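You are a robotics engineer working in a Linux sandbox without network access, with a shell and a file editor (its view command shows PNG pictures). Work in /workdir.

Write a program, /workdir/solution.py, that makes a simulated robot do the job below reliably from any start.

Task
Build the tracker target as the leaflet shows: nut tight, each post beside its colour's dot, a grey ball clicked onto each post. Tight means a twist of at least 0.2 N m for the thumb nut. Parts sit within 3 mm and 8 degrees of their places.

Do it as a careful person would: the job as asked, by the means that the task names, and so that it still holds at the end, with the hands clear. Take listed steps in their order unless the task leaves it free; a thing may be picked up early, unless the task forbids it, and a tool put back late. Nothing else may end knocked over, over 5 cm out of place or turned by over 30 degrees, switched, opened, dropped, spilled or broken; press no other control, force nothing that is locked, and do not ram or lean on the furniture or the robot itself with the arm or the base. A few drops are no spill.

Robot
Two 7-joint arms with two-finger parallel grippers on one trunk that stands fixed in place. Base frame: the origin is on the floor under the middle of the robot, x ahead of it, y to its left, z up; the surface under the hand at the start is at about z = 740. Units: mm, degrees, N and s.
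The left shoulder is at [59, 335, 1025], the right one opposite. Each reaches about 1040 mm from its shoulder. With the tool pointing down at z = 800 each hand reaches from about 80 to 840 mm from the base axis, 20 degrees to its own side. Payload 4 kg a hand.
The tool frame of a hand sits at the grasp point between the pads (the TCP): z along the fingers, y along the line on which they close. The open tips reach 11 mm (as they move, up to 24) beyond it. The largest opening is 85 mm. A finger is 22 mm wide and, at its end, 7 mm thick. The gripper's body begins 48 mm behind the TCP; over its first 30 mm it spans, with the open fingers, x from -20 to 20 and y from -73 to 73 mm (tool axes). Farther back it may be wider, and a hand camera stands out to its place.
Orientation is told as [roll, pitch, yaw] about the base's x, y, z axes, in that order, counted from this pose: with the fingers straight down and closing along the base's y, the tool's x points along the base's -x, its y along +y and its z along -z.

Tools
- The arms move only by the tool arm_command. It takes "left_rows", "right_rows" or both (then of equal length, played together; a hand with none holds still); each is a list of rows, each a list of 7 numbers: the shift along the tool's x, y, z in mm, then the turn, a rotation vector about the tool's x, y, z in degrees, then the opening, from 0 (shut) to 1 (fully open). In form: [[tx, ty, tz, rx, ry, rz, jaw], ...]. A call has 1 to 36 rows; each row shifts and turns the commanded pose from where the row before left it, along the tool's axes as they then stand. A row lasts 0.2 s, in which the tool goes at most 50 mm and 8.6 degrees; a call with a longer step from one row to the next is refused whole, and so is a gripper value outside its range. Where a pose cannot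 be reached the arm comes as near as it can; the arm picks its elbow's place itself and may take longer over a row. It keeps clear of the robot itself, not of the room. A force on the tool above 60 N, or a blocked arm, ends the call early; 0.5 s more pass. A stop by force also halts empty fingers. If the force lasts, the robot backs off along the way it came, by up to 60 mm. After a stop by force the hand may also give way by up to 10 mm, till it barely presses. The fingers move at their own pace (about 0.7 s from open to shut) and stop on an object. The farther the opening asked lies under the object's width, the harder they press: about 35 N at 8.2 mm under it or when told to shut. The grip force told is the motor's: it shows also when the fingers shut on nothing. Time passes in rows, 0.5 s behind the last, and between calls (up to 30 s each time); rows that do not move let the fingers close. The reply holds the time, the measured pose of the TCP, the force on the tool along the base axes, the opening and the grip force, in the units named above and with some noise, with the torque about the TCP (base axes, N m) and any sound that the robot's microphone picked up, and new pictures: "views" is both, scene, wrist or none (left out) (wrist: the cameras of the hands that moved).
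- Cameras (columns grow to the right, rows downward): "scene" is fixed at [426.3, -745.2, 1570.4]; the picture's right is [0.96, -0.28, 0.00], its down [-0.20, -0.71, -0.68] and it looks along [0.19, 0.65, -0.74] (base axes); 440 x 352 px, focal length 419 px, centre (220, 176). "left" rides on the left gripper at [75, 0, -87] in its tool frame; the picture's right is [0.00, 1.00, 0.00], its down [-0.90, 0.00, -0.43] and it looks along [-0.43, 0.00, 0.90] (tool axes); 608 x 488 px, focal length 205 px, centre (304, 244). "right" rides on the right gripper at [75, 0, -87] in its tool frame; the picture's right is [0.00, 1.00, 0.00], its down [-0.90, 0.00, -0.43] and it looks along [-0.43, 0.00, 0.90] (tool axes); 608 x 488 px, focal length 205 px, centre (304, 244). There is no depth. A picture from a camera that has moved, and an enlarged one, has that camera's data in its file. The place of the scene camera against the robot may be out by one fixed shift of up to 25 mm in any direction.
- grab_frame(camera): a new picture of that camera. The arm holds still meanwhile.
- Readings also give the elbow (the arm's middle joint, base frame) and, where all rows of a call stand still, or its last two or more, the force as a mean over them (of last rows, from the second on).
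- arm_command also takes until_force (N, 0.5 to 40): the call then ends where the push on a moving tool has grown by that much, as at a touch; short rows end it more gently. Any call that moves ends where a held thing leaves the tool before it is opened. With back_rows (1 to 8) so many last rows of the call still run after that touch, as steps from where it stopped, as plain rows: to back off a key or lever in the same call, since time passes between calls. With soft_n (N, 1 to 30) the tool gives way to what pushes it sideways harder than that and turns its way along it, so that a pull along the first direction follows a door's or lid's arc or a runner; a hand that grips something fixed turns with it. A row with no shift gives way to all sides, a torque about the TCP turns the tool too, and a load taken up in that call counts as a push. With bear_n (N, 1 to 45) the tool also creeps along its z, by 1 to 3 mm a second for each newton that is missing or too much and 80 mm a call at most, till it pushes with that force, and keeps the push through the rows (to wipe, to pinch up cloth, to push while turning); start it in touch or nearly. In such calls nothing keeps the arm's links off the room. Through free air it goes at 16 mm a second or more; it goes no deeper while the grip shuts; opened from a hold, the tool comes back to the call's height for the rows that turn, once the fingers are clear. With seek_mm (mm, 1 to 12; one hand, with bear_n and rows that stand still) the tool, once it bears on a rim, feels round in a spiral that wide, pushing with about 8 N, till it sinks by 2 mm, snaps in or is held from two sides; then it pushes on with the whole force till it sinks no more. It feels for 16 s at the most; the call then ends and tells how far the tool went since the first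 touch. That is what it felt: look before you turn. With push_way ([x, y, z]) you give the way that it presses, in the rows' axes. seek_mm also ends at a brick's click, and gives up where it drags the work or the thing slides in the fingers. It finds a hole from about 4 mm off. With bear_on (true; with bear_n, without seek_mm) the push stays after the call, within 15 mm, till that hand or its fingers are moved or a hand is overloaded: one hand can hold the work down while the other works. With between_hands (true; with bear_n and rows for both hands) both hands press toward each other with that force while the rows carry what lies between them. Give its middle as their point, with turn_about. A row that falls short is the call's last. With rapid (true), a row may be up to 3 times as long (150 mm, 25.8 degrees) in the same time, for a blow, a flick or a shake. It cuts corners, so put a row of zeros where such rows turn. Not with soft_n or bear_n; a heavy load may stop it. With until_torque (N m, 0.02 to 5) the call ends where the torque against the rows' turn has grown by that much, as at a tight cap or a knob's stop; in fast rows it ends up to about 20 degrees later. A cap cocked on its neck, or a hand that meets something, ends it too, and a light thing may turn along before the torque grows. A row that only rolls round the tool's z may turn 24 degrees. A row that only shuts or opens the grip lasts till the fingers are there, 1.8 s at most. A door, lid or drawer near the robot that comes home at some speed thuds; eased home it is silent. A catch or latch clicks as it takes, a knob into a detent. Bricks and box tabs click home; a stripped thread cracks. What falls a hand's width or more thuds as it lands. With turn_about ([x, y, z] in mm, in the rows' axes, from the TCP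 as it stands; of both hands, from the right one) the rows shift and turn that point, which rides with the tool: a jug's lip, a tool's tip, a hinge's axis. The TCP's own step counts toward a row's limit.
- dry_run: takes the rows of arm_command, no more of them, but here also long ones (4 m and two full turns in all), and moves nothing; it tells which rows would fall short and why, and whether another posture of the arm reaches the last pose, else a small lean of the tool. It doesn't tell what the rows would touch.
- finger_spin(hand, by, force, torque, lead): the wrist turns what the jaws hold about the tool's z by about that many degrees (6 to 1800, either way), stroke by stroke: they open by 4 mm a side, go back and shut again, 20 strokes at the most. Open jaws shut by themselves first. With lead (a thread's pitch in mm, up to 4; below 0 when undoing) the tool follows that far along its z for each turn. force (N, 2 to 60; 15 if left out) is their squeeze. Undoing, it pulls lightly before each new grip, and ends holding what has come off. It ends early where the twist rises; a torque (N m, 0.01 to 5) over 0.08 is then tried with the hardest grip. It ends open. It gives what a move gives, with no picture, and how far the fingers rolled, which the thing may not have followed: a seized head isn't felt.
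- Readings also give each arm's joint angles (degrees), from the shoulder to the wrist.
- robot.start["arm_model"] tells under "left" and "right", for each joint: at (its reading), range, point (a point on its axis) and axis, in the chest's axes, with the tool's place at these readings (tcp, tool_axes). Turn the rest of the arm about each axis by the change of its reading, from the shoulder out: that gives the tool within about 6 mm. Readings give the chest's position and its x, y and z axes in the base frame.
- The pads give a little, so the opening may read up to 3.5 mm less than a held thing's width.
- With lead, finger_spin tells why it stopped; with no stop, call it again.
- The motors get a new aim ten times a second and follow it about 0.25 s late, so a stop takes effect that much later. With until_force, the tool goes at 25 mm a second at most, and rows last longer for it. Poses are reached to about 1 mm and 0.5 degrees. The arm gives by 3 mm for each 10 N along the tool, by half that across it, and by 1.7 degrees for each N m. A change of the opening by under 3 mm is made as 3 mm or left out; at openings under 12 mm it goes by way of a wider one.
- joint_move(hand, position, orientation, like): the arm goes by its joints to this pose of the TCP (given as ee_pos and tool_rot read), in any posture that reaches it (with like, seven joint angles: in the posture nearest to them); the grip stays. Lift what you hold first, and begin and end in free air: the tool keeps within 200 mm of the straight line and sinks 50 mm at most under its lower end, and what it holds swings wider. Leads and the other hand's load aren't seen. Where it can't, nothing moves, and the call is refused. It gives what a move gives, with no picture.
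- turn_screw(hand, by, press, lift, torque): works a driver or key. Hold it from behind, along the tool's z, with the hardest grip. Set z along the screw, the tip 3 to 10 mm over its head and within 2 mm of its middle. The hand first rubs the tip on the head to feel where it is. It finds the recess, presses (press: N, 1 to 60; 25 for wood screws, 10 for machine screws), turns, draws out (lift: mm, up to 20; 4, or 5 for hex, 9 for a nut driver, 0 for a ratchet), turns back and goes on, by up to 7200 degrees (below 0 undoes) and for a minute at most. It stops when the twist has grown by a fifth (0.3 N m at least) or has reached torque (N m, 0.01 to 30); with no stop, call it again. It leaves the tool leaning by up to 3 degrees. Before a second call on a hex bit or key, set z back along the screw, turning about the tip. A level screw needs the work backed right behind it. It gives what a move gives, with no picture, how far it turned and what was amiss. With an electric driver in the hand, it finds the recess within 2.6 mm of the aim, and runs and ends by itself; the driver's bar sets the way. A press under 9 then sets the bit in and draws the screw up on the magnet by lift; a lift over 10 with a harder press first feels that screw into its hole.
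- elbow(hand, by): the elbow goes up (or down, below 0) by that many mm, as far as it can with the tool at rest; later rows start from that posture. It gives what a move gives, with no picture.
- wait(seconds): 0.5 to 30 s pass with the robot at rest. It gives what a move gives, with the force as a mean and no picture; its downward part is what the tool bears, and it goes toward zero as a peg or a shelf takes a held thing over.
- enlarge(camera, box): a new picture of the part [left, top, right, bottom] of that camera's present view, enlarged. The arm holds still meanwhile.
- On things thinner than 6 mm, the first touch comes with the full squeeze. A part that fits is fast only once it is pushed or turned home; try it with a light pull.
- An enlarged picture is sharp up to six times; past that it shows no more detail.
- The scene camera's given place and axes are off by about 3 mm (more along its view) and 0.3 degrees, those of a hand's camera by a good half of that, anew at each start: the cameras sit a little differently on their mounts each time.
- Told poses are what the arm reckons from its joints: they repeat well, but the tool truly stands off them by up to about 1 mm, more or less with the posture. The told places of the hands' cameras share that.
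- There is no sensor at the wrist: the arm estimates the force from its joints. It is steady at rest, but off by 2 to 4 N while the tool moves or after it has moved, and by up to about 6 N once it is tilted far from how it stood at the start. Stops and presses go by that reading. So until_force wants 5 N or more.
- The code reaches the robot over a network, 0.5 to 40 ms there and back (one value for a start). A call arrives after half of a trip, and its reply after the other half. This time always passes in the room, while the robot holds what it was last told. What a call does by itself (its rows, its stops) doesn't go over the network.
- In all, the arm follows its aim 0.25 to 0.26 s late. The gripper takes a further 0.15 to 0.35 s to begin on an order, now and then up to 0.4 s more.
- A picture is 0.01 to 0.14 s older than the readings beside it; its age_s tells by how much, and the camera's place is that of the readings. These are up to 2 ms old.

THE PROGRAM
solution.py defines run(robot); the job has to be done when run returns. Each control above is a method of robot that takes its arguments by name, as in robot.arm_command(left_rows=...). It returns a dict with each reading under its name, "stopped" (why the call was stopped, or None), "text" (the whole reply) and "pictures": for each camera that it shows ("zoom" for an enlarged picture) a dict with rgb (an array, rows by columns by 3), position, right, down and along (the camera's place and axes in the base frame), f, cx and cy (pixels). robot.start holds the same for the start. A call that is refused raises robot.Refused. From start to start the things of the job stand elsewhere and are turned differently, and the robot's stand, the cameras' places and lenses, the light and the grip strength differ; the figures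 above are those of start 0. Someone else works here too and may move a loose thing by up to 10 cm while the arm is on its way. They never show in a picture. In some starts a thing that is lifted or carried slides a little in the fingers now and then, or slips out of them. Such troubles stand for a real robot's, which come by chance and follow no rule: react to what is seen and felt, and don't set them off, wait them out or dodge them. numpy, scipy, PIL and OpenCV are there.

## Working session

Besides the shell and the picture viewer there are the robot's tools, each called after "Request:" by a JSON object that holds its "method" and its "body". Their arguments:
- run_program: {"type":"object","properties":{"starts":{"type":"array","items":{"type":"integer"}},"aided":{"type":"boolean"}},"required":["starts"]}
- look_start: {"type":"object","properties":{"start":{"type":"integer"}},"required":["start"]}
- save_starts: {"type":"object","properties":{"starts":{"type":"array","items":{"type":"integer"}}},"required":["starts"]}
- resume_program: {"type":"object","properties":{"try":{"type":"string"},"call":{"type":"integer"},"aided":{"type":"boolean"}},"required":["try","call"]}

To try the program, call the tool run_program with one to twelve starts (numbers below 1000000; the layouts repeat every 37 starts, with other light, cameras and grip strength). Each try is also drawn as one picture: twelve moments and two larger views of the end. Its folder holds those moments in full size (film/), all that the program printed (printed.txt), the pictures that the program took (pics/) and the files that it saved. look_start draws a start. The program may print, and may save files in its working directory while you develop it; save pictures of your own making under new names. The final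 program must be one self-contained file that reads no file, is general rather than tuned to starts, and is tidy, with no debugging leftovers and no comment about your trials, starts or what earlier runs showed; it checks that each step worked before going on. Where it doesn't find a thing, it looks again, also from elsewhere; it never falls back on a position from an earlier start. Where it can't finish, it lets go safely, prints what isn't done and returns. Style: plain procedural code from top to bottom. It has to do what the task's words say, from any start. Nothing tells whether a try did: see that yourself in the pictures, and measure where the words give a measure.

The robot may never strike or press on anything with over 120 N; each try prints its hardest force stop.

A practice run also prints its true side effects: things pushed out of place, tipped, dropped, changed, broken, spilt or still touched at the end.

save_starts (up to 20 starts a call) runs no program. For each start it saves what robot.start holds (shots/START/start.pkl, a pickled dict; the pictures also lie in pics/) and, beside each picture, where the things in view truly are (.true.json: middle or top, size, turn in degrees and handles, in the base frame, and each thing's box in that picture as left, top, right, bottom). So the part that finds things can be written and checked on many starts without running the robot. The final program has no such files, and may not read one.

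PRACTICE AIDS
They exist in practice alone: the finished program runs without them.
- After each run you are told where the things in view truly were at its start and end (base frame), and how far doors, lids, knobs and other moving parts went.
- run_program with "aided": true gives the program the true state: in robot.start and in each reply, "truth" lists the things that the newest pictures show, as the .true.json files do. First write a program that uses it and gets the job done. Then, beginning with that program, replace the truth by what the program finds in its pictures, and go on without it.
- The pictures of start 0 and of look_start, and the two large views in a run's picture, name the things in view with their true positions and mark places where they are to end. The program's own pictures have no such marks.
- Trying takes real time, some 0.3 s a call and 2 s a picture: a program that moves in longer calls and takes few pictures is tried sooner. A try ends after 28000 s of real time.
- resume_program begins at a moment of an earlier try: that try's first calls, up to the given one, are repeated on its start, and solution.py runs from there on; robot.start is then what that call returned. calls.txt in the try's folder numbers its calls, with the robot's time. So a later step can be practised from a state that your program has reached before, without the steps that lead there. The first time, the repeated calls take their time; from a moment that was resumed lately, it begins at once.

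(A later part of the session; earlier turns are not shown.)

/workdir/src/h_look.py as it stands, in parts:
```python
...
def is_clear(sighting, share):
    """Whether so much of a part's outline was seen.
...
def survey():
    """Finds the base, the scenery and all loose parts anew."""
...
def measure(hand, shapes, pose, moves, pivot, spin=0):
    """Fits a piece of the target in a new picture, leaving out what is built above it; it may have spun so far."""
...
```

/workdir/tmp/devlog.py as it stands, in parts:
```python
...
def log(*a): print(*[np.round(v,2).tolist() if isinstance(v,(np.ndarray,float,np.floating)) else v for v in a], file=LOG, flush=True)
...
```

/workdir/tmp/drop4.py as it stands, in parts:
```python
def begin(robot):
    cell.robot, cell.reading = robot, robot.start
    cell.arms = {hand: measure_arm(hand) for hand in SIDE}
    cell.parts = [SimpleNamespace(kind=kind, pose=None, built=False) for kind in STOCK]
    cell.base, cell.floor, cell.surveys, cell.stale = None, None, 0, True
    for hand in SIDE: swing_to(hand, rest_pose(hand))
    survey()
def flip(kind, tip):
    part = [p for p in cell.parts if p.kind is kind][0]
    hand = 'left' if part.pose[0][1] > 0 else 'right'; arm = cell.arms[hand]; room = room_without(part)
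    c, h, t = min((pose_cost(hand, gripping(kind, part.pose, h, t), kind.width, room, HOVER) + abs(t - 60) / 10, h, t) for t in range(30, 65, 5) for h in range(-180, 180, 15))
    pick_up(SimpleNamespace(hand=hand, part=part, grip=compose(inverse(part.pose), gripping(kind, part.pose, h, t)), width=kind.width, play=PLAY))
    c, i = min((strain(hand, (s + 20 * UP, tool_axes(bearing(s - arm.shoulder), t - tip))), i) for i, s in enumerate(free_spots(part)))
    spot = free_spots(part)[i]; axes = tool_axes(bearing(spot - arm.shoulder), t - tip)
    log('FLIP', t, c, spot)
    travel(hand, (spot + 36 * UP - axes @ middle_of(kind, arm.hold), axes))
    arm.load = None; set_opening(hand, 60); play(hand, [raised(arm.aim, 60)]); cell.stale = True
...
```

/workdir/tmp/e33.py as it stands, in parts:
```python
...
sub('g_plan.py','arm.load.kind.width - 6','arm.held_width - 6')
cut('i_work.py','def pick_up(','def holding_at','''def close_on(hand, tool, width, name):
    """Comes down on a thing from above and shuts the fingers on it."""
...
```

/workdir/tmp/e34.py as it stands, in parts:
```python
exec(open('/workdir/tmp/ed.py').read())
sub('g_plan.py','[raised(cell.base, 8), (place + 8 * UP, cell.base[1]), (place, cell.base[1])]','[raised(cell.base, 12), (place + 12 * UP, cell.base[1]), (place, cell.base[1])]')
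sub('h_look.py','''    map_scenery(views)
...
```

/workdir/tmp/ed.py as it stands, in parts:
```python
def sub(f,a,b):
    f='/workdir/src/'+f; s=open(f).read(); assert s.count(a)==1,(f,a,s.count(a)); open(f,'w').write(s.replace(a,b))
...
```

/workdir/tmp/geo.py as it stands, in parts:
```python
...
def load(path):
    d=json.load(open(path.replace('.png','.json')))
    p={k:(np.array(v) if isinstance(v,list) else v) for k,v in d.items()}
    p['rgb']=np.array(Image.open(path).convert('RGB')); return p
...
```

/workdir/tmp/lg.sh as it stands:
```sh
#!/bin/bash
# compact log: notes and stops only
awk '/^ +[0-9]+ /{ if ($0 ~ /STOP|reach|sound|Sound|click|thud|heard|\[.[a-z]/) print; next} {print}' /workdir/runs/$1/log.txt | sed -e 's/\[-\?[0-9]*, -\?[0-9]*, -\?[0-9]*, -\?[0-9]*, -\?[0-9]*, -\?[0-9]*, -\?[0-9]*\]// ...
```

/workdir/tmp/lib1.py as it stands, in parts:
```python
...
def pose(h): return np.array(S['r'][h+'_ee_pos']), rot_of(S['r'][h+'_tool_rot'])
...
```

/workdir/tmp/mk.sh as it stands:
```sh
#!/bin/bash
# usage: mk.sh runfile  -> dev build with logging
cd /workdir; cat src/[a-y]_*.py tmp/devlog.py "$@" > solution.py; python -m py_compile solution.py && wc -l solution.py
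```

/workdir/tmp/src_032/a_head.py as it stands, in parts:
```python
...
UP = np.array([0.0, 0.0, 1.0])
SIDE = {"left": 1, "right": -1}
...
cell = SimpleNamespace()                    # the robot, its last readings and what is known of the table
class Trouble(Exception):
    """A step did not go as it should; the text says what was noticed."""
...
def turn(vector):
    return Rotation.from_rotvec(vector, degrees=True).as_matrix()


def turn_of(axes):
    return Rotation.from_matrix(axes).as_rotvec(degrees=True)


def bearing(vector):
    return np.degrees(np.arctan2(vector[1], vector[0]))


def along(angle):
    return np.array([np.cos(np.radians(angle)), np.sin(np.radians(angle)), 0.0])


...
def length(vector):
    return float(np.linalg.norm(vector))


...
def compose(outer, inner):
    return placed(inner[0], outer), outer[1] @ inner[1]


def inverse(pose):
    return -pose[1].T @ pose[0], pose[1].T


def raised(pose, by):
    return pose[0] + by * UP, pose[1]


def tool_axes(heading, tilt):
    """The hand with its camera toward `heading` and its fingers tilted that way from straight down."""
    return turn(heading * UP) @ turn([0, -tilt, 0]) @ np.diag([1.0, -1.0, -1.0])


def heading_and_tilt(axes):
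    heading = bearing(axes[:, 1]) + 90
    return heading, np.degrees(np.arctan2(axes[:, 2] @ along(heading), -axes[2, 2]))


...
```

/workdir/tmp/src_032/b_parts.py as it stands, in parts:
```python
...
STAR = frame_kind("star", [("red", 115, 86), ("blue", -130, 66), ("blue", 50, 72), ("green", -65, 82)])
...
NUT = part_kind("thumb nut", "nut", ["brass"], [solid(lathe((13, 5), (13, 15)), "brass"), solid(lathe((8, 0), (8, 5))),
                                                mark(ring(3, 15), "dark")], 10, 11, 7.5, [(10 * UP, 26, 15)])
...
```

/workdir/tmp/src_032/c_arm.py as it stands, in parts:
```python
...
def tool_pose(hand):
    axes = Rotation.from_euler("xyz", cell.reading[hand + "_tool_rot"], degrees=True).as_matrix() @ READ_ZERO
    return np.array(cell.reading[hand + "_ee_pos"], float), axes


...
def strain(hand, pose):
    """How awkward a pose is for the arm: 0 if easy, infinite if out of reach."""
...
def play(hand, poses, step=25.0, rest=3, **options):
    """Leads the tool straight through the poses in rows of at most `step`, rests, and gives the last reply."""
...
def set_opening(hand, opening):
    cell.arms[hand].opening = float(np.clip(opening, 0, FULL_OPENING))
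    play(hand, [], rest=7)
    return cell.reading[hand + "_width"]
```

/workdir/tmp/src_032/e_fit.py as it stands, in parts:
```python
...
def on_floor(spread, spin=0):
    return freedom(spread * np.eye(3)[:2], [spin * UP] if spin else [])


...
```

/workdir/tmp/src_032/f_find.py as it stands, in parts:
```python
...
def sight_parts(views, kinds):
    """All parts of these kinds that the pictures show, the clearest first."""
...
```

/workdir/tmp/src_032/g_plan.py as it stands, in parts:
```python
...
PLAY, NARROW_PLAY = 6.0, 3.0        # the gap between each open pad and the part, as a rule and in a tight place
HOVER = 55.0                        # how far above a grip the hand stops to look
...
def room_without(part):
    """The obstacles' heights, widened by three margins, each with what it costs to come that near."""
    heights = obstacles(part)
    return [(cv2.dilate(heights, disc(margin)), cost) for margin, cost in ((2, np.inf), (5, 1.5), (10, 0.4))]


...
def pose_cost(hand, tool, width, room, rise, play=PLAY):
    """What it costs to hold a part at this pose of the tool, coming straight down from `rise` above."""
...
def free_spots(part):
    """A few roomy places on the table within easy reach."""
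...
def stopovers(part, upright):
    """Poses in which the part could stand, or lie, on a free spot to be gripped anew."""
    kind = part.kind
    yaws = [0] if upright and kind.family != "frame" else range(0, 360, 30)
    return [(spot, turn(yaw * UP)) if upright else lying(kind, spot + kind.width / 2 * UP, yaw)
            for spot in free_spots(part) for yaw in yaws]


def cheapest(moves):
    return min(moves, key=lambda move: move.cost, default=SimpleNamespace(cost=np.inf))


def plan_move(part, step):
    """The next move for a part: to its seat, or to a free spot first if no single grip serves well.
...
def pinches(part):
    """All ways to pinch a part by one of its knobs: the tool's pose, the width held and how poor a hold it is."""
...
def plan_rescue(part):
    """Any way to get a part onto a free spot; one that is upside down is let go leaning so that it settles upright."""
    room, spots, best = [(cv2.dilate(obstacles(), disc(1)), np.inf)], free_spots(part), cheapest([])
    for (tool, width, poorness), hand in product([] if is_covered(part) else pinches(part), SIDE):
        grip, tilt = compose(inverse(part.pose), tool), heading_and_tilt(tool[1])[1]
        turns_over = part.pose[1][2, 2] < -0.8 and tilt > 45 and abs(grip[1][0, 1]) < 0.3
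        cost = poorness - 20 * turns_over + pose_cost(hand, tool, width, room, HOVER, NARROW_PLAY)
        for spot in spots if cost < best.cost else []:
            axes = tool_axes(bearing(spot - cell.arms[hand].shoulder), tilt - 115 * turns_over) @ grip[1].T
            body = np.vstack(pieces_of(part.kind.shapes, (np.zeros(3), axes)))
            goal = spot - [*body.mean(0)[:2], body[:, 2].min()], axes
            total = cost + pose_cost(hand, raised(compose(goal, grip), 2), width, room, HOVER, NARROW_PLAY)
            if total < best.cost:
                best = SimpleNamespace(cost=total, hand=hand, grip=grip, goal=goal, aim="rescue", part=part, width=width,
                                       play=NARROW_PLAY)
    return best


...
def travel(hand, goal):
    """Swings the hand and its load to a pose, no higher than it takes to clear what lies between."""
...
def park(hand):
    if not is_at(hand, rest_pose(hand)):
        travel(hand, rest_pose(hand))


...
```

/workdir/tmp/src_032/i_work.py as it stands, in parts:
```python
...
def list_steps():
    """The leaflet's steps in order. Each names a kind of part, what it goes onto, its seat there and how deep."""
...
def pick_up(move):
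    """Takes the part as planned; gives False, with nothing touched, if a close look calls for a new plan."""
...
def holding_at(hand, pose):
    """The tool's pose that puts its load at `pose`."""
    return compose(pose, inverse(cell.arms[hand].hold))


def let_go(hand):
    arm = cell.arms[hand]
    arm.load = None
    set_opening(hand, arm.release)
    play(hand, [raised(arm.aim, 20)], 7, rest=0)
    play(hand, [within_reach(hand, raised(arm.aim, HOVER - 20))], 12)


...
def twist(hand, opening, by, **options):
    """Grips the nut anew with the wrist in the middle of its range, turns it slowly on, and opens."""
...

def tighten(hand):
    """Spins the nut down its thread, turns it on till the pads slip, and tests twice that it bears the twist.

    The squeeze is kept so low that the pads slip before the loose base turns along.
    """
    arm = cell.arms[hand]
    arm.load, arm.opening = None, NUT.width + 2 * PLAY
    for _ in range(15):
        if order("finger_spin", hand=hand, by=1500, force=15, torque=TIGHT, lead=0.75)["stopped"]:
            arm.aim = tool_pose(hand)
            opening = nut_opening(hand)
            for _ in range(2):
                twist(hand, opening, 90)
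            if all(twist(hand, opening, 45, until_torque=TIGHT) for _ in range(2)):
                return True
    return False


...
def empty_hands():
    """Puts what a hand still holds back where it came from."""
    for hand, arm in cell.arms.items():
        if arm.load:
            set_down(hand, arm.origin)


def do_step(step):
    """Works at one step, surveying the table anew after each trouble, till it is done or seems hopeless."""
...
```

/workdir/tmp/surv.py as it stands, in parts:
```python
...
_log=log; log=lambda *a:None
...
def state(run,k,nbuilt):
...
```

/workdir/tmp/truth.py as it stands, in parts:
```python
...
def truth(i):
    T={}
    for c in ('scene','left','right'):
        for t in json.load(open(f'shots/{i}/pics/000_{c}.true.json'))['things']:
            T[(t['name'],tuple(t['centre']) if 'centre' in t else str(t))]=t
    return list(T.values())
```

Request:
{"method": "run_program", "body": {"starts": [32,35,27], "aided": true}}

```text
start 32: the program ran to its end; ended at 1216 s after 468 calls; force stops 0; side effects: none; picture: runs/033_start32/film.png
truly, at the start (base frame, mm): short spacer middle [449.0, 334.0, 750.0], turned -51.0 degrees; four-armed star middle [770.0, 269.0, 748.0], turned 72.0 degrees; long spacer middle [824.0, -47.0, 755.0], turned -164.0 degrees; two-armed bar middle [801.0, -172.0, 748.0], turned -6.0 degrees; long post middle [637.0, 355.0, 784.0], turned -90.0 degrees; medium post middle [583.0, 305.0, 774.0], turned -90.0 degrees; short post middle [554.0, 285.0, 760.0], turned -25.0 degrees; medium post middle [637.0, 305.0, 774.0], turned -90.0 degrees; long post middle [637.0, 255.0, 784.0], turned -90.0 degrees; short post middle [506.0, 415.0, 760.0], turned -1.0 degrees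; thumb nut middle [747.0, -11.0, 747.0], turned -124.0 degrees; marker ball middle [499.0, -113.0, 752.0], turned -54.0 degrees; marker ball middle [583.0, -295.0, 760.0], turned -90.0 degrees; marker ball middle [615.0, -334.0, 760.0], turned 91.0 degrees; marker ball middle [727.0, -155.0, 752.0], turned -138.0 degrees; marker ball middle [637.0, -295.0, 760.0], turned -90.0 degrees
truly, at the end (base frame, mm): short spacer middle [622.0, 6.0, 766.0], turned -88.0 degrees; four-armed star middle [625.0, 6.0, 784.0], turned -111.0 degrees; long spacer middle [623.0, 5.0, 807.0], turned 136.0 degrees; two-armed bar middle [625.0, 5.0, 830.0], turned -111.0 degrees; long post middle [637.0, 355.0, 784.0], turned -90.0 degrees; medium post middle [583.0, 305.0, 774.0], turned -90.0 degrees; short post middle [554.0, 285.0, 760.0], turned -25.0 degrees; medium post middle [637.0, 305.0, 774.0], turned -90.0 degrees; long post middle [637.0, 255.0, 784.0], turned -90.0 degrees; short post middle [506.0, 415.0, 760.0], turned -1.0 degrees; thumb nut middle [622.0, 5.0, 845.0], turned 177.0 degrees; marker ball middle [499.0, -113.0, 752.0], turned -54.0 degrees; marker ball middle [583.0, -295.0, 760.0], turned -90.0 degrees; marker ball middle [615.0, -334.0, 760.0], turned 91.0 degrees; marker ball middle [727.0, -155.0, 752.0], turned -138.0 degrees; marker ball middle [637.0, -295.0, 760.0], turned -90.0 degrees

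start 35: the program ran to its end; ended at 1035 s after 379 calls; force stops 0; side effects: none; picture: runs/033_start35/film.png
truly, at the start (base frame, mm): short spacer middle [777.0, 314.0, 750.0], turned -154.0 degrees; four-armed star middle [761.0, 186.0, 748.0], turned 90.0 degrees; long spacer middle [714.0, 35.0, 755.0], turned -96.0 degrees; two-armed bar middle [767.0, -115.0, 748.0], turned 65.0 degrees; long post middle [637.0, 355.0, 784.0], turned -90.0 degrees; medium post middle [583.0, 305.0, 774.0], turned -90.0 degrees; short post middle [510.0, 196.0, 760.0], turned -57.0 degrees; medium post middle [637.0, 305.0, 774.0], turned -90.0 degrees; long post middle [637.0, 255.0, 784.0], turned -90.0 degrees; short post middle [746.0, 403.0, 760.0], turned -1.0 degrees; thumb nut middle [552.0, -126.0, 747.0], turned 121.0 degrees; marker ball middle [473.0, -118.0, 752.0], turned -155.0 degrees; marker ball middle [504.0, -167.0, 752.0], turned 155.0 degrees; marker ball middle [488.0, -230.0, 752.0], turned -118.0 degrees; marker ball middle [604.0, -293.0, 760.0], turned 125.0 degrees; marker ball middle [655.0, -296.0, 760.0], turned -39.0 degrees
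truly, at the end (base frame, mm): short spacer middle [624.0, 4.0, 766.0], turned 174.0 degrees; four-armed star middle [626.0, 7.0, 784.0], turned -95.0 degrees; two-armed bar middle [628.0, 5.0, 830.0], turned -95.0 degrees; long post middle [637.0, 355.0, 784.0], turned -90.0 degrees; medium post middle [583.0, 305.0, 774.0], turned -90.0 degrees; short post middle [510.0, 196.0, 760.0], turned -57.0 degrees; medium post middle [637.0, 305.0, 774.0], turned -90.0 degrees; long post middle [637.0, 255.0, 784.0], turned -90.0 degrees; short post middle [746.0, 403.0, 760.0], turned -1.0 degrees; thumb nut middle [625.0, 5.0, 845.0], turned 114.0 degrees; marker ball middle [473.0, -118.0, 752.0], turned -155.0 degrees; marker ball middle [504.0, -167.0, 752.0], turned 155.0 degrees; marker ball middle [488.0, -230.0, 752.0], turned -118.0 degrees; marker ball middle [604.0, -293.0, 760.0], turned 125.0 degrees; marker ball middle [655.0, -296.0, 760.0], turned -39.0 degrees; marker ball middle [654.0, -357.0, 760.0], turned 131.0 degrees

start 27: the program ran to its end; ended at 1217 s after 445 calls; force stops 0; side effects: none; picture: runs/033_start27/film.png
truly, at the start (base frame, mm): short spacer middle [693.0, -174.0, 750.0], turned -47.0 degrees; four-armed star middle [808.0, 180.0, 748.0], turned -111.0 degrees; long spacer middle [513.0, 6.0, 755.0], turned -29.0 degrees; two-armed bar middle [442.0, -93.0, 748.0], turned 22.0 degrees; long post middle [587.0, 205.0, 784.0], turned -90.0 degrees; medium post middle [533.0, 155.0, 774.0], turned -90.0 degrees; short post middle [447.0, 70.0, 760.0], turned -19.0 degrees; medium post middle [587.0, 155.0, 774.0], turned -90.0 degrees; long post middle [587.0, 105.0, 784.0], turned -90.0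 degrees; short post middle [450.0, 263.0, 760.0], turned -100.0 degrees; thumb nut middle [568.0, -291.0, 747.0], turned -175.0 degrees; marker ball middle [617.0, -320.0, 752.0], turned -95.0 degrees; marker ball middle [533.0, -445.0, 760.0], turned -90.0 degrees; marker ball middle [533.0, -495.0, 760.0], turned -90.0 degrees; marker ball middle [653.0, -417.0, 752.0], turned -141.0 degrees; marker ball middle [587.0, -445.0, 760.0], turned -90.0 degrees
truly, at the end (base frame, mm): short spacer middle [576.0, -145.0, 766.0], turned -68.0 degrees; four-armed star middle [577.0, -143.0, 784.0], turned -95.0 degrees; long spacer middle [576.0, -145.0, 807.0], turned -49.0 degrees; two-armed bar middle [578.0, -144.0, 830.0], turned -95.0 degrees; long post middle [587.0, 205.0, 784.0], turned -90.0 degrees; medium post middle [533.0, 155.0, 774.0], turned -90.0 degrees; short post middle [447.0, 70.0, 760.0], turned -19.0 degrees; medium post middle [587.0, 155.0, 774.0], turned -90.0 degrees; long post middle [587.0, 105.0, 784.0], turned -90.0 degrees; short post middle [450.0, 263.0, 760.0], turned -100.0 degrees; thumb nut middle [575.0, -145.0, 845.0], turned 147.0 degrees; marker ball middle [617.0, -320.0, 752.0], turned -95.0 degrees; marker ball middle [533.0, -445.0, 760.0], turned -90.0 degrees; marker ball middle [533.0, -495.0, 760.0], turned -90.0 degrees; marker ball middle [653.0, -417.0, 752.0], turned -141.0 degrees; marker ball middle [587.0, -445.0, 760.0], turned -90.0 degrees
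star on the stem: the star is not where it was seen
```

```bash
cd /workdir; for r in 32 35 27; do echo == $r; tmp/lg.sh 033_start$r 170 | awk '/FLIP/{c++} c>=1' | grep "FLIP\|PLAN\|TROUBLE\|RETRY\|^grip\|^twist\|^target\|finge\|^close"| sed 's/stopped in row [0-9]* ([a-z]* hand)://' | cut -c1-170; done; python - <<'E'
import pickle
T=pickle.load(open('/workdir/runs/033_start32/truth.pkl','rb')); last=None
for k in sorted(T):
    for t in T[k]:
        if 'star' in t['name'] and t['centre'][2]>780 and t['centre'][2]<790:
            y=t.get('turn',t.get('yaw'))
            if y!=last: print(k,y,t['centre']); last=y
E
```

```text
== 32
FLIP 40 inf [480 0 740]
target [0 0 0] [0 0 -0.16]
close 257 thumb nut [747.78 -12.47 740] [0.56 -1.28 0] True [0.91 0.91]
FLIP 40 inf [480 0 740]
target [-0 0 0] [0 0 0]
close 325 thumb nut [747.73 -11.63 740] [0.35 -1.04 0] True [0.92 0.92]
FLIP 40 inf [480 0 740]
target [-0 0 0] [0 0 -0.02]
PLAN thumb nut tight stopover left 3.21 -45 10 [747.54 -10.5 740] [560 -150 740]
close 397 thumb nut [747.57 -10.85 740] [0.03 -0.34 0] True [0.85 0.84]
PLAN thumb nut tight seat right 0 15 0 [560 -150 740] [624.68 5.39 838]
close 416 thumb nut [560.29 -149.67 740] [0.29 0.33 0] True [0.88 0.88]
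  432 finge r 1006.9 [624.3 6.1 869.7] -150.3 -1 F [0.6 -0.8 0.1] w 38.1 0  {'by': 1500 'force': 15 'torque': 0.2 'lead': 0.75} ['fingers rolled: 900' 'strokes: 6']
  433 finge r 1066.2 [624.2 5.7 866.7] -140.7 -0.2 F [1.8 -0.1 0.5] w 36 0  {'by': 1500 'force': 15 'torque': 0.2 'lead': 0.75} ['fingers rolled: 710' 'strokes: 5']
  434 finge r 1128.5 [624.3 5.7 864.6] 23.8 1.3 F [1.3 -0.7 0.9] w 36 0.1  {'by': 1500 'force': 15 'torque': 0.2 'lead': 0.75} ['STOP:the twist at the wrist rose to the t
grip 43.1
twist None
grip 42.2
twist None
grip 42.9
twist  the torque grew by the amount asked; the commanded pose is now the measured one
grip 42.5
twist  the torque grew by the amount asked; the commanded pose is now the measured one
== 35
FLIP 50 inf [480 0 740]
target [-0 0 0] [0 0 0.13]
close 211 thumb nut [551.14 -128.29 740] [0.35 0.08 0] True [0.83 0.82]
FLIP 50 inf [480 0 740]
target [0 -0 0] [0 0 -0.01]
target [-0 0 0] [0 0 0.01]
PLAN thumb nut tight seat right 0.46 -15 0 [525.41 -203.14 740] [624.84 4.22 838]
close 328 thumb nut [525.49 -202.61 740] [0.08 0.53 0] True [0.9 0.9]
  344 finge r 825.2 [624.3 4.3 869.2] -130.3 0.2 F [-2.3 0.9 -0.4] w 38.9 0  {'by': 1500 'force': 15 'torque': 0.2 'lead': 0.75} ['fingers rolled: 880' 'strokes: 6']
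  345 finge r 897.9 [625 4.2 867.4] -140.7 0.3 F [-1.8 0.7 -0.3] w 38.3 0.1  {'by': 1500 'force': 15 'torque': 0.2 'lead': 0.75} ['fingers rolled: 910' 'strokes: 6']
  346 finge r 949.4 [624.8 4 866.9] 34.3 -0.5 F [-1.6 1.3 0.2] w 38 0  {'by': 1500 'force': 15 'torque': 0.2 'lead': 0.75} ['STOP:the twist at the wrist rose to the torqu
grip 38.1
twist None
grip 39.2
twist None
grip 38.5
twist  the torque grew by the amount asked; the commanded pose is now the measured one
grip 38.5
twist  the torque grew by the amount asked; the commanded pose is now the measured one
target [0 0 0] [0 0 -4.99]
== 27
FLIP 45 inf [480 0 740]
target [-0 -0 0] [0 0 0.07]
close 251 thumb nut [567.71 -291.92 740] [0.62 0.08 0] True [0.79 0.77]
FLIP 45 inf [480 0 740]
target [0 -0 0] [0 0 -0]
close 325 thumb nut [567.76 -292.05 740] [0.3 -0.02 0] True [0.79 0.75]
FLIP 45 inf [480 0 740]
target [0 0 0] [0 0 0.01]
PLAN thumb nut tight seat right 0 0 0 [566.89 -292.33 740] [574.55 -144.79 838]
close 397 thumb nut [567.81 -292.29 740] [0.92 0.04 0] True [0.85 0.85]
  409 finge r 1006 [575.2 -145 867.6] -175.1 -1.1 F [-0.3 1.1 -1.3] w 39.2 0  {'by': 1500 'force': 15 'torque': 0.2 'lead': 0.75} ['fingers rolled: 910' 'strokes: 6']
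  410 finge r 1066 [575.7 -144.7 865.9] -175.3 -0.4 F [0.8 0.5 -2.4] w 38 0.1  {'by': 1500 'force': 15 'torque': 0.2 'lead': 0.75} ['fingers rolled: 720' 'strokes: 5']
  411 finge r 1129.5 [575.9 -145.1 865.1] -21.6 1.2 F [0.9 1.7 -1.3] w 36.4 0.1  {'by': 1500 'force': 15 'torque': 0.2 'lead': 0.75} ['STOP:the twist at the wrist rose to
grip 35.1
twist None
grip 29.4
twist None
grip 35.4
twist  the torque grew by the amount asked; the commanded pose is now the measured one
grip 35
twist  the torque grew by the amount asked; the commanded pose is now the measured one
target [-0 0 0] [0 0 -5.71]
127 -90.0 [627.0, 7.0, 784.0]
445 -96.0 [627.0, 7.0, 784.0]
449 -110.0 [625.0, 6.0, 784.0]
457 -111.0 [625.0, 6.0, 784.0]
```

```bash
cd /workdir; awk '$1>=434 && $1<=462' runs/033_start32/log.txt | grep "^ " | sed -e 's/\[-\?[0-9]*, -\?[0-9]*, -\?[0-9]*, -\?[0-9]*, -\?[0-9]*, -\?[0-9]*, -\?[0-9]*\]//' | cut -c1-150; tail -12 runs/033_start32/log.txt | grep -v "^  [0-9]" | cut -c1-200; for r in runs/02[4589]_* runs/03[23]_*; do g=$(grep "^grip" $r/log.txt | awk '{printf "%s ",$2}'); t=$(awk '/^twist/{c++} c>=4 && /^target/{print $NF; exit}' $r/log.txt); [ -n "$g" ] && echo "${r#runs/} $g turn $t"; done
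```

```text
  434 finge r 1128.5 [624.3, 5.7, 864.6] 23.8 1.3 F [1.3, -0.7, 0.9] w 36.0 0.1  {'by': 1500, 'force': 15, 'torque': 0.2, 'lead': 0.75} ['STOP:the twi
  435 arm_c r 1130.8 [624.3, 5.6, 864.6] 23.8 1.3 F [1.5, -0.5, 0.9] w 24.1 20.7   
  436 arm_c r 1133.1 [624.3, 5.6, 864.6] 23.8 1.3 F [1.4, -0.6, 1.0] w 38.5 0.1   
  437 arm_c r 1135.5 [624.4, 5.6, 864.7] 23.8 1.2 F [1.6, -0.9, 0.9] w 24.1 25.3   
  438 arm_c r 1137.8 [624.4, 5.6, 864.7] 23.8 1.2 F [1.4, -0.8, 0.8] w 38.5 0.1   
  439 arm_c r 1140.1 [624.4, 5.6, 864.7] 23.8 1.2 F [1.6, -0.7, 0.8] w 24.1 25.7   
  440 arm_c r 1142.4 [624.3, 5.6, 864.7] 23.8 1.6 F [1.0, -0.8, 0.6] w 38.5 0.1   
  441 arm_c r 1145.0 [624.3, 5.6, 864.7] 23.8 1.5 F [1.2, -0.6, 0.7] w 24.1 34.4   
  442 arm_c r 1147.3 [624.3, 5.6, 864.7] 23.8 1.5 F [1.1, -0.8, 0.7] w 38.5 0.1   
  443 arm_c r 1150.0 [624.1, 5.6, 864.8] 76.8 -0.2 F [0.7, -0.1, 0.0] w 38.5 0.1   
  444 arm_c r 1152.3 [624.2, 5.6, 864.9] 76.7 -0.2 F [0.5, -0.2, -0.1] w 25.2 43.1   
  445 arm_c r 1159.5 [624.4, 5.8, 864.5] -12.4 1.6 F [0.6, 0.6, 0.5] w 24.5 39.7   
  446 arm_c r 1161.8 [624.4, 5.8, 864.5] -13.4 1.6 F [0.8, 1.2, 0.4] w 38.5 0.0   
  447 arm_c r 1165.3 [624.6, 5.4, 865.6] 76.9 -0.0 F [0.6, -0.6, 0.6] w 38.5 0.0   
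  448 arm_c r 1167.7 [623.5, 6.0, 864.6] 77.4 -0.1 F [-1.7, -0.2, 1.2] w 24.5 42.2   
  449 arm_c r 1174.8 [624.9, 5.2, 864.2] -13.1 1.9 F [3.1, -1.0, 0.0] w 25.5 44.3   
  450 arm_c r 1177.1 [624.3, 6.0, 865.1] -13.1 1.9 F [0.9, -0.5, 1.2] w 38.5 0.0   
  451 arm_c r 1180.2 [624.2, 5.7, 864.8] 54.3 0.6 F [1.4, -0.7, 1.6] w 38.5 0.1   
  452 arm_c r 1182.7 [622.7, 7.1, 864.8] 54.6 0.4 F [-1.8, 0.2, 1.6] w 25.5 42.9   
  453 arm_c r 1183.5 [623.0, 7.5, 864.8] 54.6 0.5 F [1.7, 1.1, 0.8] w 25.2 43.7  {'until_torque': 0.2} ['STOP:stopped in row 2 (right hand): the torqu
  454 arm_c r 1186.0 [623.0, 7.5, 864.8] 54.6 0.5 F [1.2, -0.2, 0.7] w 38.5 0.1   
  455 arm_c r 1187.5 [623.0, 7.5, 864.8] 54.1 0.5 F [1.1, 0.2, 0.9] w 38.5 0.1   
  456 arm_c r 1190.1 [623.0, 7.5, 864.9] 54.3 0.5 F [1.0, 0.2, 0.8] w 25.2 42.5   
  457 arm_c r 1190.9 [622.9, 7.4, 864.8] 53.6 0.6 F [2.8, 0.4, 1.3] w 25.5 43.4  {'until_torque': 0.2} ['STOP:stopped in row 2 (right hand): the torqu
  458 arm_c r 1193.2 [622.9, 7.4, 864.8] 53.6 0.6 F [2.3, 0.1, 1.2] w 38.5 0.0   
  459 arm_c r 1195.2 [622.9, 7.4, 864.8] 53.6 0.6 F [2.4, 0.2, 1.2] w 38.5 0.0   
  460 arm_c r 1196.3 [623.1, 7.4, 885.0] 53.7 0.6 F [1.3, 0.1, -0.4] w 38.5 0.0   
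  461 arm_c r 1198.0 [622.3, 7.3, 919.9] 53.6 0.6 F [0.7, -0.4, -0.9] w 38.5 0.1   
   search 0.78 81.52 81.74 
measure 462 0.78 81.52 [-1.61, -0.5, 0.0] [0.0, 0.0, 0.0]
   search 0.01 3.23 49.62 FAR
measure 464 0.12 49.62 [0.96, -1.95, 0.0] [0.0, 0.0, -14.31]
   search 0.07 15.76 77.31 FAR
measure 466 0.36 77.31 [-1.97, 2.47, 0.0] [0.0, 0.0, -17.15]
024_start16 40.1 39.9 40.3  turn 
024_start5 23.2 24.1 23.4  turn 
024_start8 27.6 24.8 26.6  turn 
025_start38 22.9 22.6 22.6  turn 
025_start40 37.4 36.9 37.5  turn 
025_start41 22.5 22.5 24.5  turn 
025_start43 20.7 20.8 21.1  turn 
025_start48 17.6 22.1 21.9  turn 
025_start53 28.5 29.8 29.3  turn 
028_start10 28.4 27.6 27.7 27.8  turn 0.17]
029_start14 38.3 38.7 38.8 38.7  turn -2.6]
029_start17 23.1 23.2 23.0 23.2  turn -0.44]
032_start26 28.1 27.0 28.4 27.8  turn -0.4]
032_start27 35.1 29.0 35.3 34.9  turn -5.92]
032_start28 20.2 20.3 20.9 20.1  turn -0.42]
032_start29 41.3 37.0 40.7 33.8  turn -3.78]
032_start30 30.7 30.8 30.5 30.4  turn -0.42]
032_start31 25.0 24.9 25.0 25.0  turn -0.33]
033_start27 35.1 29.4 35.4 35.0  turn -5.71]
033_start32 43.1 42.2 42.9 42.5  turn 
033_start35 38.1 39.2 38.5 38.5  turn -4.99]
```

```bash
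cd /workdir; cat tmp/resume_lib.py | head -30; cat > tmp/r2.py <<'E'

def run(robot):
    cell.robot, cell.reading = robot, robot.start
    hand = 'right'
    cell.arms = {h: SimpleNamespace(aim=tool_pose(h), opening=38., load=None) for h in SIDE}
    arm = cell.arms[hand]
    def yaw(): return [t.get('turn', t.get('yaw')) for n in ('star', 'nut') for t in cell.reading['truth'] if n in t['name']]
    for opening in (19, 0):
        place, axes = arm.aim = tool_pose(hand)
        play(hand, [(place, axes @ turn([0, 0, -45]))])
        set_opening(hand, opening); t0 = cell.reading['right_wrist_torque'][2]; out = []
        for a in range(3, 61, 3):
            play(hand, [(place, axes @ turn([0, 0, -45 + a]))], rest=0)
            out.append(f"{cell.reading['right_wrist_torque'][2]-t0:.2f}:{'/'.join(str(int(y)) for y in yaw())}")
        print(opening, cell.reading['right_grasp_force'], t0, ' '.join(out))
        set_opening(hand, 38)
E
tmp/mk.sh tmp/r2.py
```

```text
class Proxy:
    def __init__(self, robot):
        self.r = robot; self.start = dict(robot.start); self.start.setdefault('arm_model', ARM_MODEL)
        self.start['pictures'] = {h: robot.grab_frame(camera=h)['pictures'][h] for h in SIDE}
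        self.start.update({k: v for k, v in robot.wait(seconds=0.5).items() if k != 'pictures'})
    def __getattr__(self, n): return getattr(self.r, n)
def resume(robot, built):
    cell.robot = Proxy(robot); cell.reading = cell.robot.start
    cell.arms = {hand: measure_arm(hand) for hand in SIDE}
    cell.parts = [SimpleNamespace(kind=kind, pose=None, built=False) for kind in STOCK]
    cell.base, cell.floor, cell.surveys, cell.stale = None, None, 0, True
    steps = list_steps()
    for hand in SIDE:
        p, a = tool_pose(hand); play(hand, [(np.array([*p[:2], max(p[2], 1000)]), a)]); swing_to(hand, rest_pose(hand))
    cell.base = BASE0; cell.home = BASE0[0]
    for i in built:
        s = steps[i]; s.part = next(p for p in cell.parts if p.kind is s.kind and not p.built); s.part.pose = seat_of(s); s.part.built = True
    return steps
1612 solution.py
```

Request:
{"method": "resume_program", "body": {"try": "033_start32", "call": 434, "aided": true}}

```text
start 32: the program ran to its end; ended at 1018 s after 46 calls; force stops 0; side effects: none; picture: runs/034_start32/film.png
truly, at the start (base frame, mm): short spacer middle [449.0, 334.0, 750.0], turned -51.0 degrees; four-armed star middle [770.0, 269.0, 748.0], turned 72.0 degrees; long spacer middle [824.0, -47.0, 755.0], turned -164.0 degrees; two-armed bar middle [801.0, -172.0, 748.0], turned -6.0 degrees; long post middle [637.0, 355.0, 784.0], turned -90.0 degrees; medium post middle [583.0, 305.0, 774.0], turned -90.0 degrees; short post middle [554.0, 285.0, 760.0], turned -25.0 degrees; medium post middle [637.0, 305.0, 774.0], turned -90.0 degrees; long post middle [637.0, 255.0, 784.0], turned -90.0 degrees; short post middle [506.0, 415.0, 760.0], turned -1.0 degrees; thumb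 nut middle [747.0, -11.0, 747.0], turned -124.0 degrees; marker ball middle [499.0, -113.0, 752.0], turned -54.0 degrees; marker ball middle [583.0, -295.0, 760.0], turned -90.0 degrees; marker ball middle [615.0, -334.0, 760.0], turned 91.0 degrees; marker ball middle [727.0, -155.0, 752.0], turned -138.0 degrees; marker ball middle [637.0, -295.0, 760.0], turned -90.0 degrees
truly, at the end (base frame, mm): short spacer middle [625.0, 6.0, 766.0], turned -68.0 degrees; four-armed star middle [627.0, 7.0, 784.0], turned -93.0 degrees; long spacer middle [626.0, 6.0, 807.0], turned 155.0 degrees; two-armed bar middle [628.0, 6.0, 830.0], turned -90.0 degrees; long post middle [637.0, 355.0, 784.0], turned -90.0 degrees; medium post middle [583.0, 305.0, 774.0], turned -90.0 degrees; short post middle [554.0, 285.0, 760.0], turned -25.0 degrees; medium post middle [637.0, 305.0, 774.0], turned -90.0 degrees; long post middle [637.0, 255.0, 784.0], turned -90.0 degrees; short post middle [506.0, 415.0, 760.0], turned -1.0 degrees; thumb nut middle [531.0, 52.0, 752.0], turned 58.0 degrees; marker ball middle [499.0, -113.0, 752.0], turned -54.0 degrees; marker ball middle [583.0, -295.0, 760.0], turned -90.0 degrees; marker ball middle [615.0, -334.0, 760.0], turned 91.0 degrees; marker ball middle [727.0, -155.0, 752.0], turned -138.0 degrees; marker ball middle [637.0, -295.0, 760.0], turned -90.0 degrees
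19 0.0 0.03 -0.07:-93/58 -0.09:-93/58 -0.12:-93/58 -0.08:-93/58 -0.05:-93/58 -0.07:-93/58 -0.09:-93/58 -0.07:-93/58 -0.06:-93/58 -0.05:-93/58 -0.16:-93/58 -0.13:-93/58 -0.13:-93/58 -0.22:-93/58 -0.16:-93/58 -0.06:-93/58 -0.15:-93/58 -0.09:-93/58 -0.08:-93/58 -0.18:-93/58
0 35.6 -0.02 -0.08:-93/58 -0.01:-93/58 -0.07:-93/58 -0.08:-93/58 -0.05:-93/58 -0.02:-93/58 -0.05:-93/58 -0.07:-93/58 -0.12:-93/58 -0.08:-93/58 0.00:-93/58 -0.10:-93/58 -0.07:-93/58 0.10:-93/58 -0.04:-93/58 -0.05:-93/58 0.01:-93/58 0.05:-93/58 0.02:-93/58 0.14:-93/58
```

```bash
cd /workdir; python - <<'E'
import pickle,re
for run in ['033_start32','033_start35','033_start27','029_start14','029_start17','028_start10']:
    try: T=pickle.load(open(f'/workdir/runs/{run}/truth.pkl','rb'))
    except Exception as e: print(run,'-'); continue
    L=[l for l in open(f'/workdir/runs/{run}/log.txt')]
    k0=max(int(l.split()[0]) for l in L if ' finge ' in l); last=None; out=[]
    for k in sorted(T):
        if k0-1<=k<=k0+32:
            y=tuple(int(t.get('turn',t.get('yaw'))) for n in ('star','nut') for t in T[k] if n in t['name'])
            if y!=last: out.append(f'{k-k0}:{y}'); last=y
    print(run,' '.join(out))
E
```

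```text
033_start32 -1:(-90, 62) 0:(-90, -134) 11:(-96, -167) 15:(-110, 177) 23:(-111, 177)
033_start35 -1:(-90, -177) 0:(-90, 146) 8:(-91, 146) 9:(-94, 115) 13:(-95, 114) 14:(-95, 113) 16:(-95, 114)
033_start27 -1:(-89, 27) 0:(-90, 180) 11:(-94, 148) 15:(-95, 147) 19:(-95, 146) 24:(-95, 147)
029_start14 -1:(-90, -98) 0:(-90, -99) 8:(-90, -98) 9:(-92, -124) 13:(-92, -125) 14:(-92, -126) 16:(-92, -125) 17:(-92, -126) 20:(-92, -125)
029_start17 -1:(-90, -12) 0:(-90, 1) 15:(-90, -11) 19:(-91, -12)
028_start10 -1:(-90, 37) 0:(-90, -157) 10:(-90, -158) 15:(-90, -169) 16:(-90, -170) 19:(-90, -171) 26:(-90, -170)
```

```bash
cd /workdir; cat > tmp/e1.py <<'E'
import sys; sys.path.insert(0,'tmp')
from ed import *
sub('i_work.py','''def tighten(hand):
    """Spins the nut down its thread, turns it on till the pads slip, and tests twice that it bears the twist.

    The squeeze is kept so low that the pads slip before the loose base turns along.
    """
''','''def has_turned(hand):
    """Whether the star shows that the loose base has begun to turn along with the nut."""
    star = next(part for part in cell.parts if part.kind is STAR)
    result = measure(hand, STAR.shapes, star.pose, on_floor(2, 3), star.pose[0], 6)
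    return result.share < 0.3 or length(turn_of(result.pose[1] @ star.pose[1].T)) > 2.5


def tighten(hand):
    """Spins the nut down, turns it on till the pads slip or the base yields, and tests that it bears the twist."""
''')
sub('i_work.py','''            for _ in range(2):
                twist(hand, opening, 90)
''','''            for _ in range(6):
                twist(hand, opening, 24)
                if has_turned(hand):
                    break
''')
E
python tmp/e1.py; cat > tmp/t_up.py <<'E'
exec(open('/workdir/tmp/surv.py').read())
for run in sys.argv[1:]:
    V,steps=state(run,0,4); cell.home=cell.base[0]
    S=[s for s in sight_parts(V,[p.kind for p in cell.parts if not p.built]) if is_clear(s,.52)]
    for p in cell.parts:
        if not p.built:
            s=next((s for s in S if s.kind is p.kind),None); S=[o for o in S if o is not s]; p.pose=s and s.pose
    nut=next(p for p in cell.parts if p.kind is NUT); nut.pose=(nut.pose[0]+15*UP,turn([0,180,0]))
    m=plan_rescue(nut); _log(run,nut.pose[0].round(),m.cost,*([m.hand,heading_and_tilt(nut.pose[1]@m.grip[1]),heading_and_tilt(m.goal[1]@m.grip[1]),m.goal[0]] if m.cost<np.inf else []))
for t in (-30,-40,-50,-60):
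    _log(t,[[round(float(min(strain('right',(np.array([x,y,755.]),tool_axes(h,t))) for h in range(-180,180,15))),1) for x in (300,400,500,600)] for y in (-300,0)])
for t in (40,50,60,70):
    _log(t,[[round(float(min(strain('right',(np.array([x,y,755.]),tool_axes(h,t))) for h in range(-180,180,15))),1) for x in (400,500,600,700,800)] for y in (-300,0)])
E
python tmp/t_up.py 032_start26 032_start27 032_start28 032_start30
```

```text
032_start26 [752.0, -205.0, 755.0] 1.28 right (np.float64(14.999999999999957), np.float64(10.0)) (np.float64(38.195727895751496), np.float64(10.0)) [480.0, 0.0, 755.0]
032_start27 [568.0, -292.0, 755.0] 1.25 right (np.float64(-1.4210854715202004e-14), np.float64(0.0)) (np.float64(38.321654907285684), np.float64(-4.379128906487343e-31)) [480.0, -0.0, 755.0]
032_start28 [562.0, -196.0, 755.0] 1.25 right (np.float64(14.999999999999957), np.float64(0.0)) (np.float64(40.2332051652831), np.float64(2.2807544718237146e-31)) [470.0, 10.0, 755.0]
032_start30 [457.0, -57.0, 770.0] 0.0 left (np.float64(-45.00000000000003), np.float64(0.0)) (np.float64(-40.0231542619826), np.float64(-5.677140941387886e-32)) [460.0, 0.0, 755.0]
-30 [[0.0, 0.0, 0.0, 0.1], [0.0, 0.0, 0.2, 1.3]]
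-40 [[0.0, 0.0, 0.0, 0.7], [0.0, 0.0, 0.8, 2.3]]
-50 [[0.0, 0.0, 0.2, 1.5], [0.0, 0.6, 1.7, 3.3]]
-60 [[0.0, 0.0, 0.9, 2.2], [0.5, 1.3, 3.0, 4.2]]
40 [[4.5, 2.4, 0.1, 0.0, 0.3], [1.3, 0.1, 0.0, 0.3, 0.2]]
50 [[6.0, 3.8, 0.6, 0.0, 0.0], [2.8, 0.5, 0.0, 0.0, 0.1]]
60 [[7.5, 5.1, 0.9, 0.0, 0.0], [3.9, 0.8, 0.0, 0.0, 0.1]]
70 [[8.7, 6.2, 0.8, 0.0, 0.0], [4.8, 0.8, 0.0, 0.0, 0.1]]
```

```bash
cd /workdir; cat > tmp/e1.py <<'E'
import sys; sys.path.insert(0,'tmp')
from ed import *
sub('g_plan.py','''one that is upside down is let go leaning so that it settles upright."""''','''one that is upside down is laid on its side, to be stood up next."""''')
sub('g_plan.py','''        turns_over = part.pose[1][2, 2] < -0.8 and tilt > 45 and abs(grip[1][0, 1]) < 0.3
''','''        turns_over = part.pose[1][2, 2] < -0.8
''')
sub('g_plan.py','cost = poorness - 20 * turns_over + pose_cost','cost = poorness + pose_cost')
sub('g_plan.py','tilt - 115 * turns_over','tilt - 90 * turns_over')
E
python tmp/e1.py; python - <<'E'
s=open('/workdir/tmp/t_up.py').read()
s=s[:s.index('for t in (-30')]
s=s.replace("nut.pose=(nut.pose[0]+15*UP","nut.pose=(np.r_[nut.pose[0][:2],755]")
s=s.replace("heading_and_tilt(nut.pose[1]@m.grip[1]),heading_and_tilt(m.goal[1]@m.grip[1])","np.array(heading_and_tilt(nut.pose[1]@m.grip[1])),np.array(heading_and_tilt(m.goal[1]@m.grip[1]))")
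s+="""    if m.cost<np.inf:
        nut.pose=m.goal; m=plan_move(nut,steps[4]); _log('   next',m.cost,*([m.aim,m.hand,np.array(heading_and_tilt(nut.pose[1]@m.grip[1])),np.array(heading_and_tilt(m.goal[1]@m.grip[1])),m.goal[0]] if m.cost<np.inf else []))
"""
open('/workdir/tmp/t_up.py','w').write(s)
E
python tmp/t_up.py 032_start26 032_start27 032_start28 032_start29 032_start30 032_start31
```

```text
032_start26 [752.0, -205.0, 755.0] 3.74 right [45.0, 50.0] [8.53, -40.0] [486.18, -269.07, 753.0]
   next inf
032_start27 [568.0, -292.0, 755.0] 3.89 right [-15.0, 50.0] [4.65, -40.0] [486.23, -299.49, 752.98]
   next inf
032_start28 [562.0, -196.0, 755.0] 6.66 left [15.0, 50.0] [-3.74, -40.0] [456.24, 309.59, 752.98]
   next inf
032_start29 [585.0, -121.0, 755.0] 2.29 left [-45.0, 60.0] [-22.29, -30.0] [515.78, 147.63, 753.0]
   next inf
032_start30 [457.0, -57.0, 755.0] 3.87 left [-30.0, 60.0] [-26.14, -30.0] [525.61, 107.25, 752.98]
   next inf
032_start31 [538.0, -205.0, 755.0] 4.69 right [45.0, 50.0] [7.72, -40.0] [456.19, -279.16, 753.0]
   next inf
```

```bash
cd /workdir; sed -i 's/nut.pose=m.goal; m=plan_move/nut.pose=lying(NUT,middle_of(NUT,m.goal),bearing(m.goal[1][:,2])); m=plan_move/' tmp/t_up.py; python tmp/t_up.py 032_start26 032_start27 032_start28 032_start29 032_start30 032_start31 | grep next; python - <<'E'
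s=open('/workdir/tmp/drop4.py').read()
a=s.index('def flip'); 
s=s[:a]+'''def flip(kind):
    """upright -> on its side -> upside down"""
    part = [p for p in cell.parts if p.kind is kind][0]
    for stage in (0, 1):
        room = room_without(part)
        goals = stopovers(part, False) if stage == 0 else [(s + 15.5 * UP, turn(y * UP) @ turn([0, 180, 0])) for s in free_spots(part) for y in range(0, 360, 30)]
        best = cheapest([])
        for tool, width, poor in pinches(part):
            for hand in SIDE:
                c = pose_cost(hand, tool, width, room, HOVER)
                if c == np.inf: continue
                grip = compose(inverse(part.pose), tool); tilt = heading_and_tilt(tool[1])[1]
                for spot in free_spots(part) if c + poor < best.cost else []:
                    axes = tool_axes(bearing(spot - cell.arms[hand].shoulder), tilt - 90) @ grip[1].T
                    if abs(axes[2, 2] - (0, -1)[stage]) > 0.1: continue
                    goal = spot - axes @ (10 * UP) + (13, 9)[stage] * UP, axes
                    t = c + poor + pose_cost(hand, raised(compose(goal, grip), 2), width, room, HOVER)
                    if t < best.cost: best = SimpleNamespace(cost=t, hand=hand, grip=grip, goal=goal, part=part, width=width, play=PLAY)
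        if best.cost == np.inf: log('NOFLIP', stage); return
        log('FLIP', stage, best.cost, best.goal[0])
        if not pick_up(best): raise Trouble('replan')
        travel(best.hand, holding_at(best.hand, raised(best.goal, 25))); play(best.hand, [holding_at(best.hand, raised(best.goal, 1))], 4); let_go(best.hand)
        survey()
def run(robot):
    begin(robot)
    steps = list_steps()
    try: flip(NUT)
    except Trouble as t: log('FAILED', t); empty_hands(); survey()
    for s in steps[:5]: do_step(s)
    for hand in SIDE: park(hand)
'''
open('/workdir/tmp/drop4.py','w').write(s)
E
tmp/mk.sh tmp/drop4.py
```

```text
   next inf
   next inf
   next inf
   next inf
   next inf
   next inf
1640 solution.py
```

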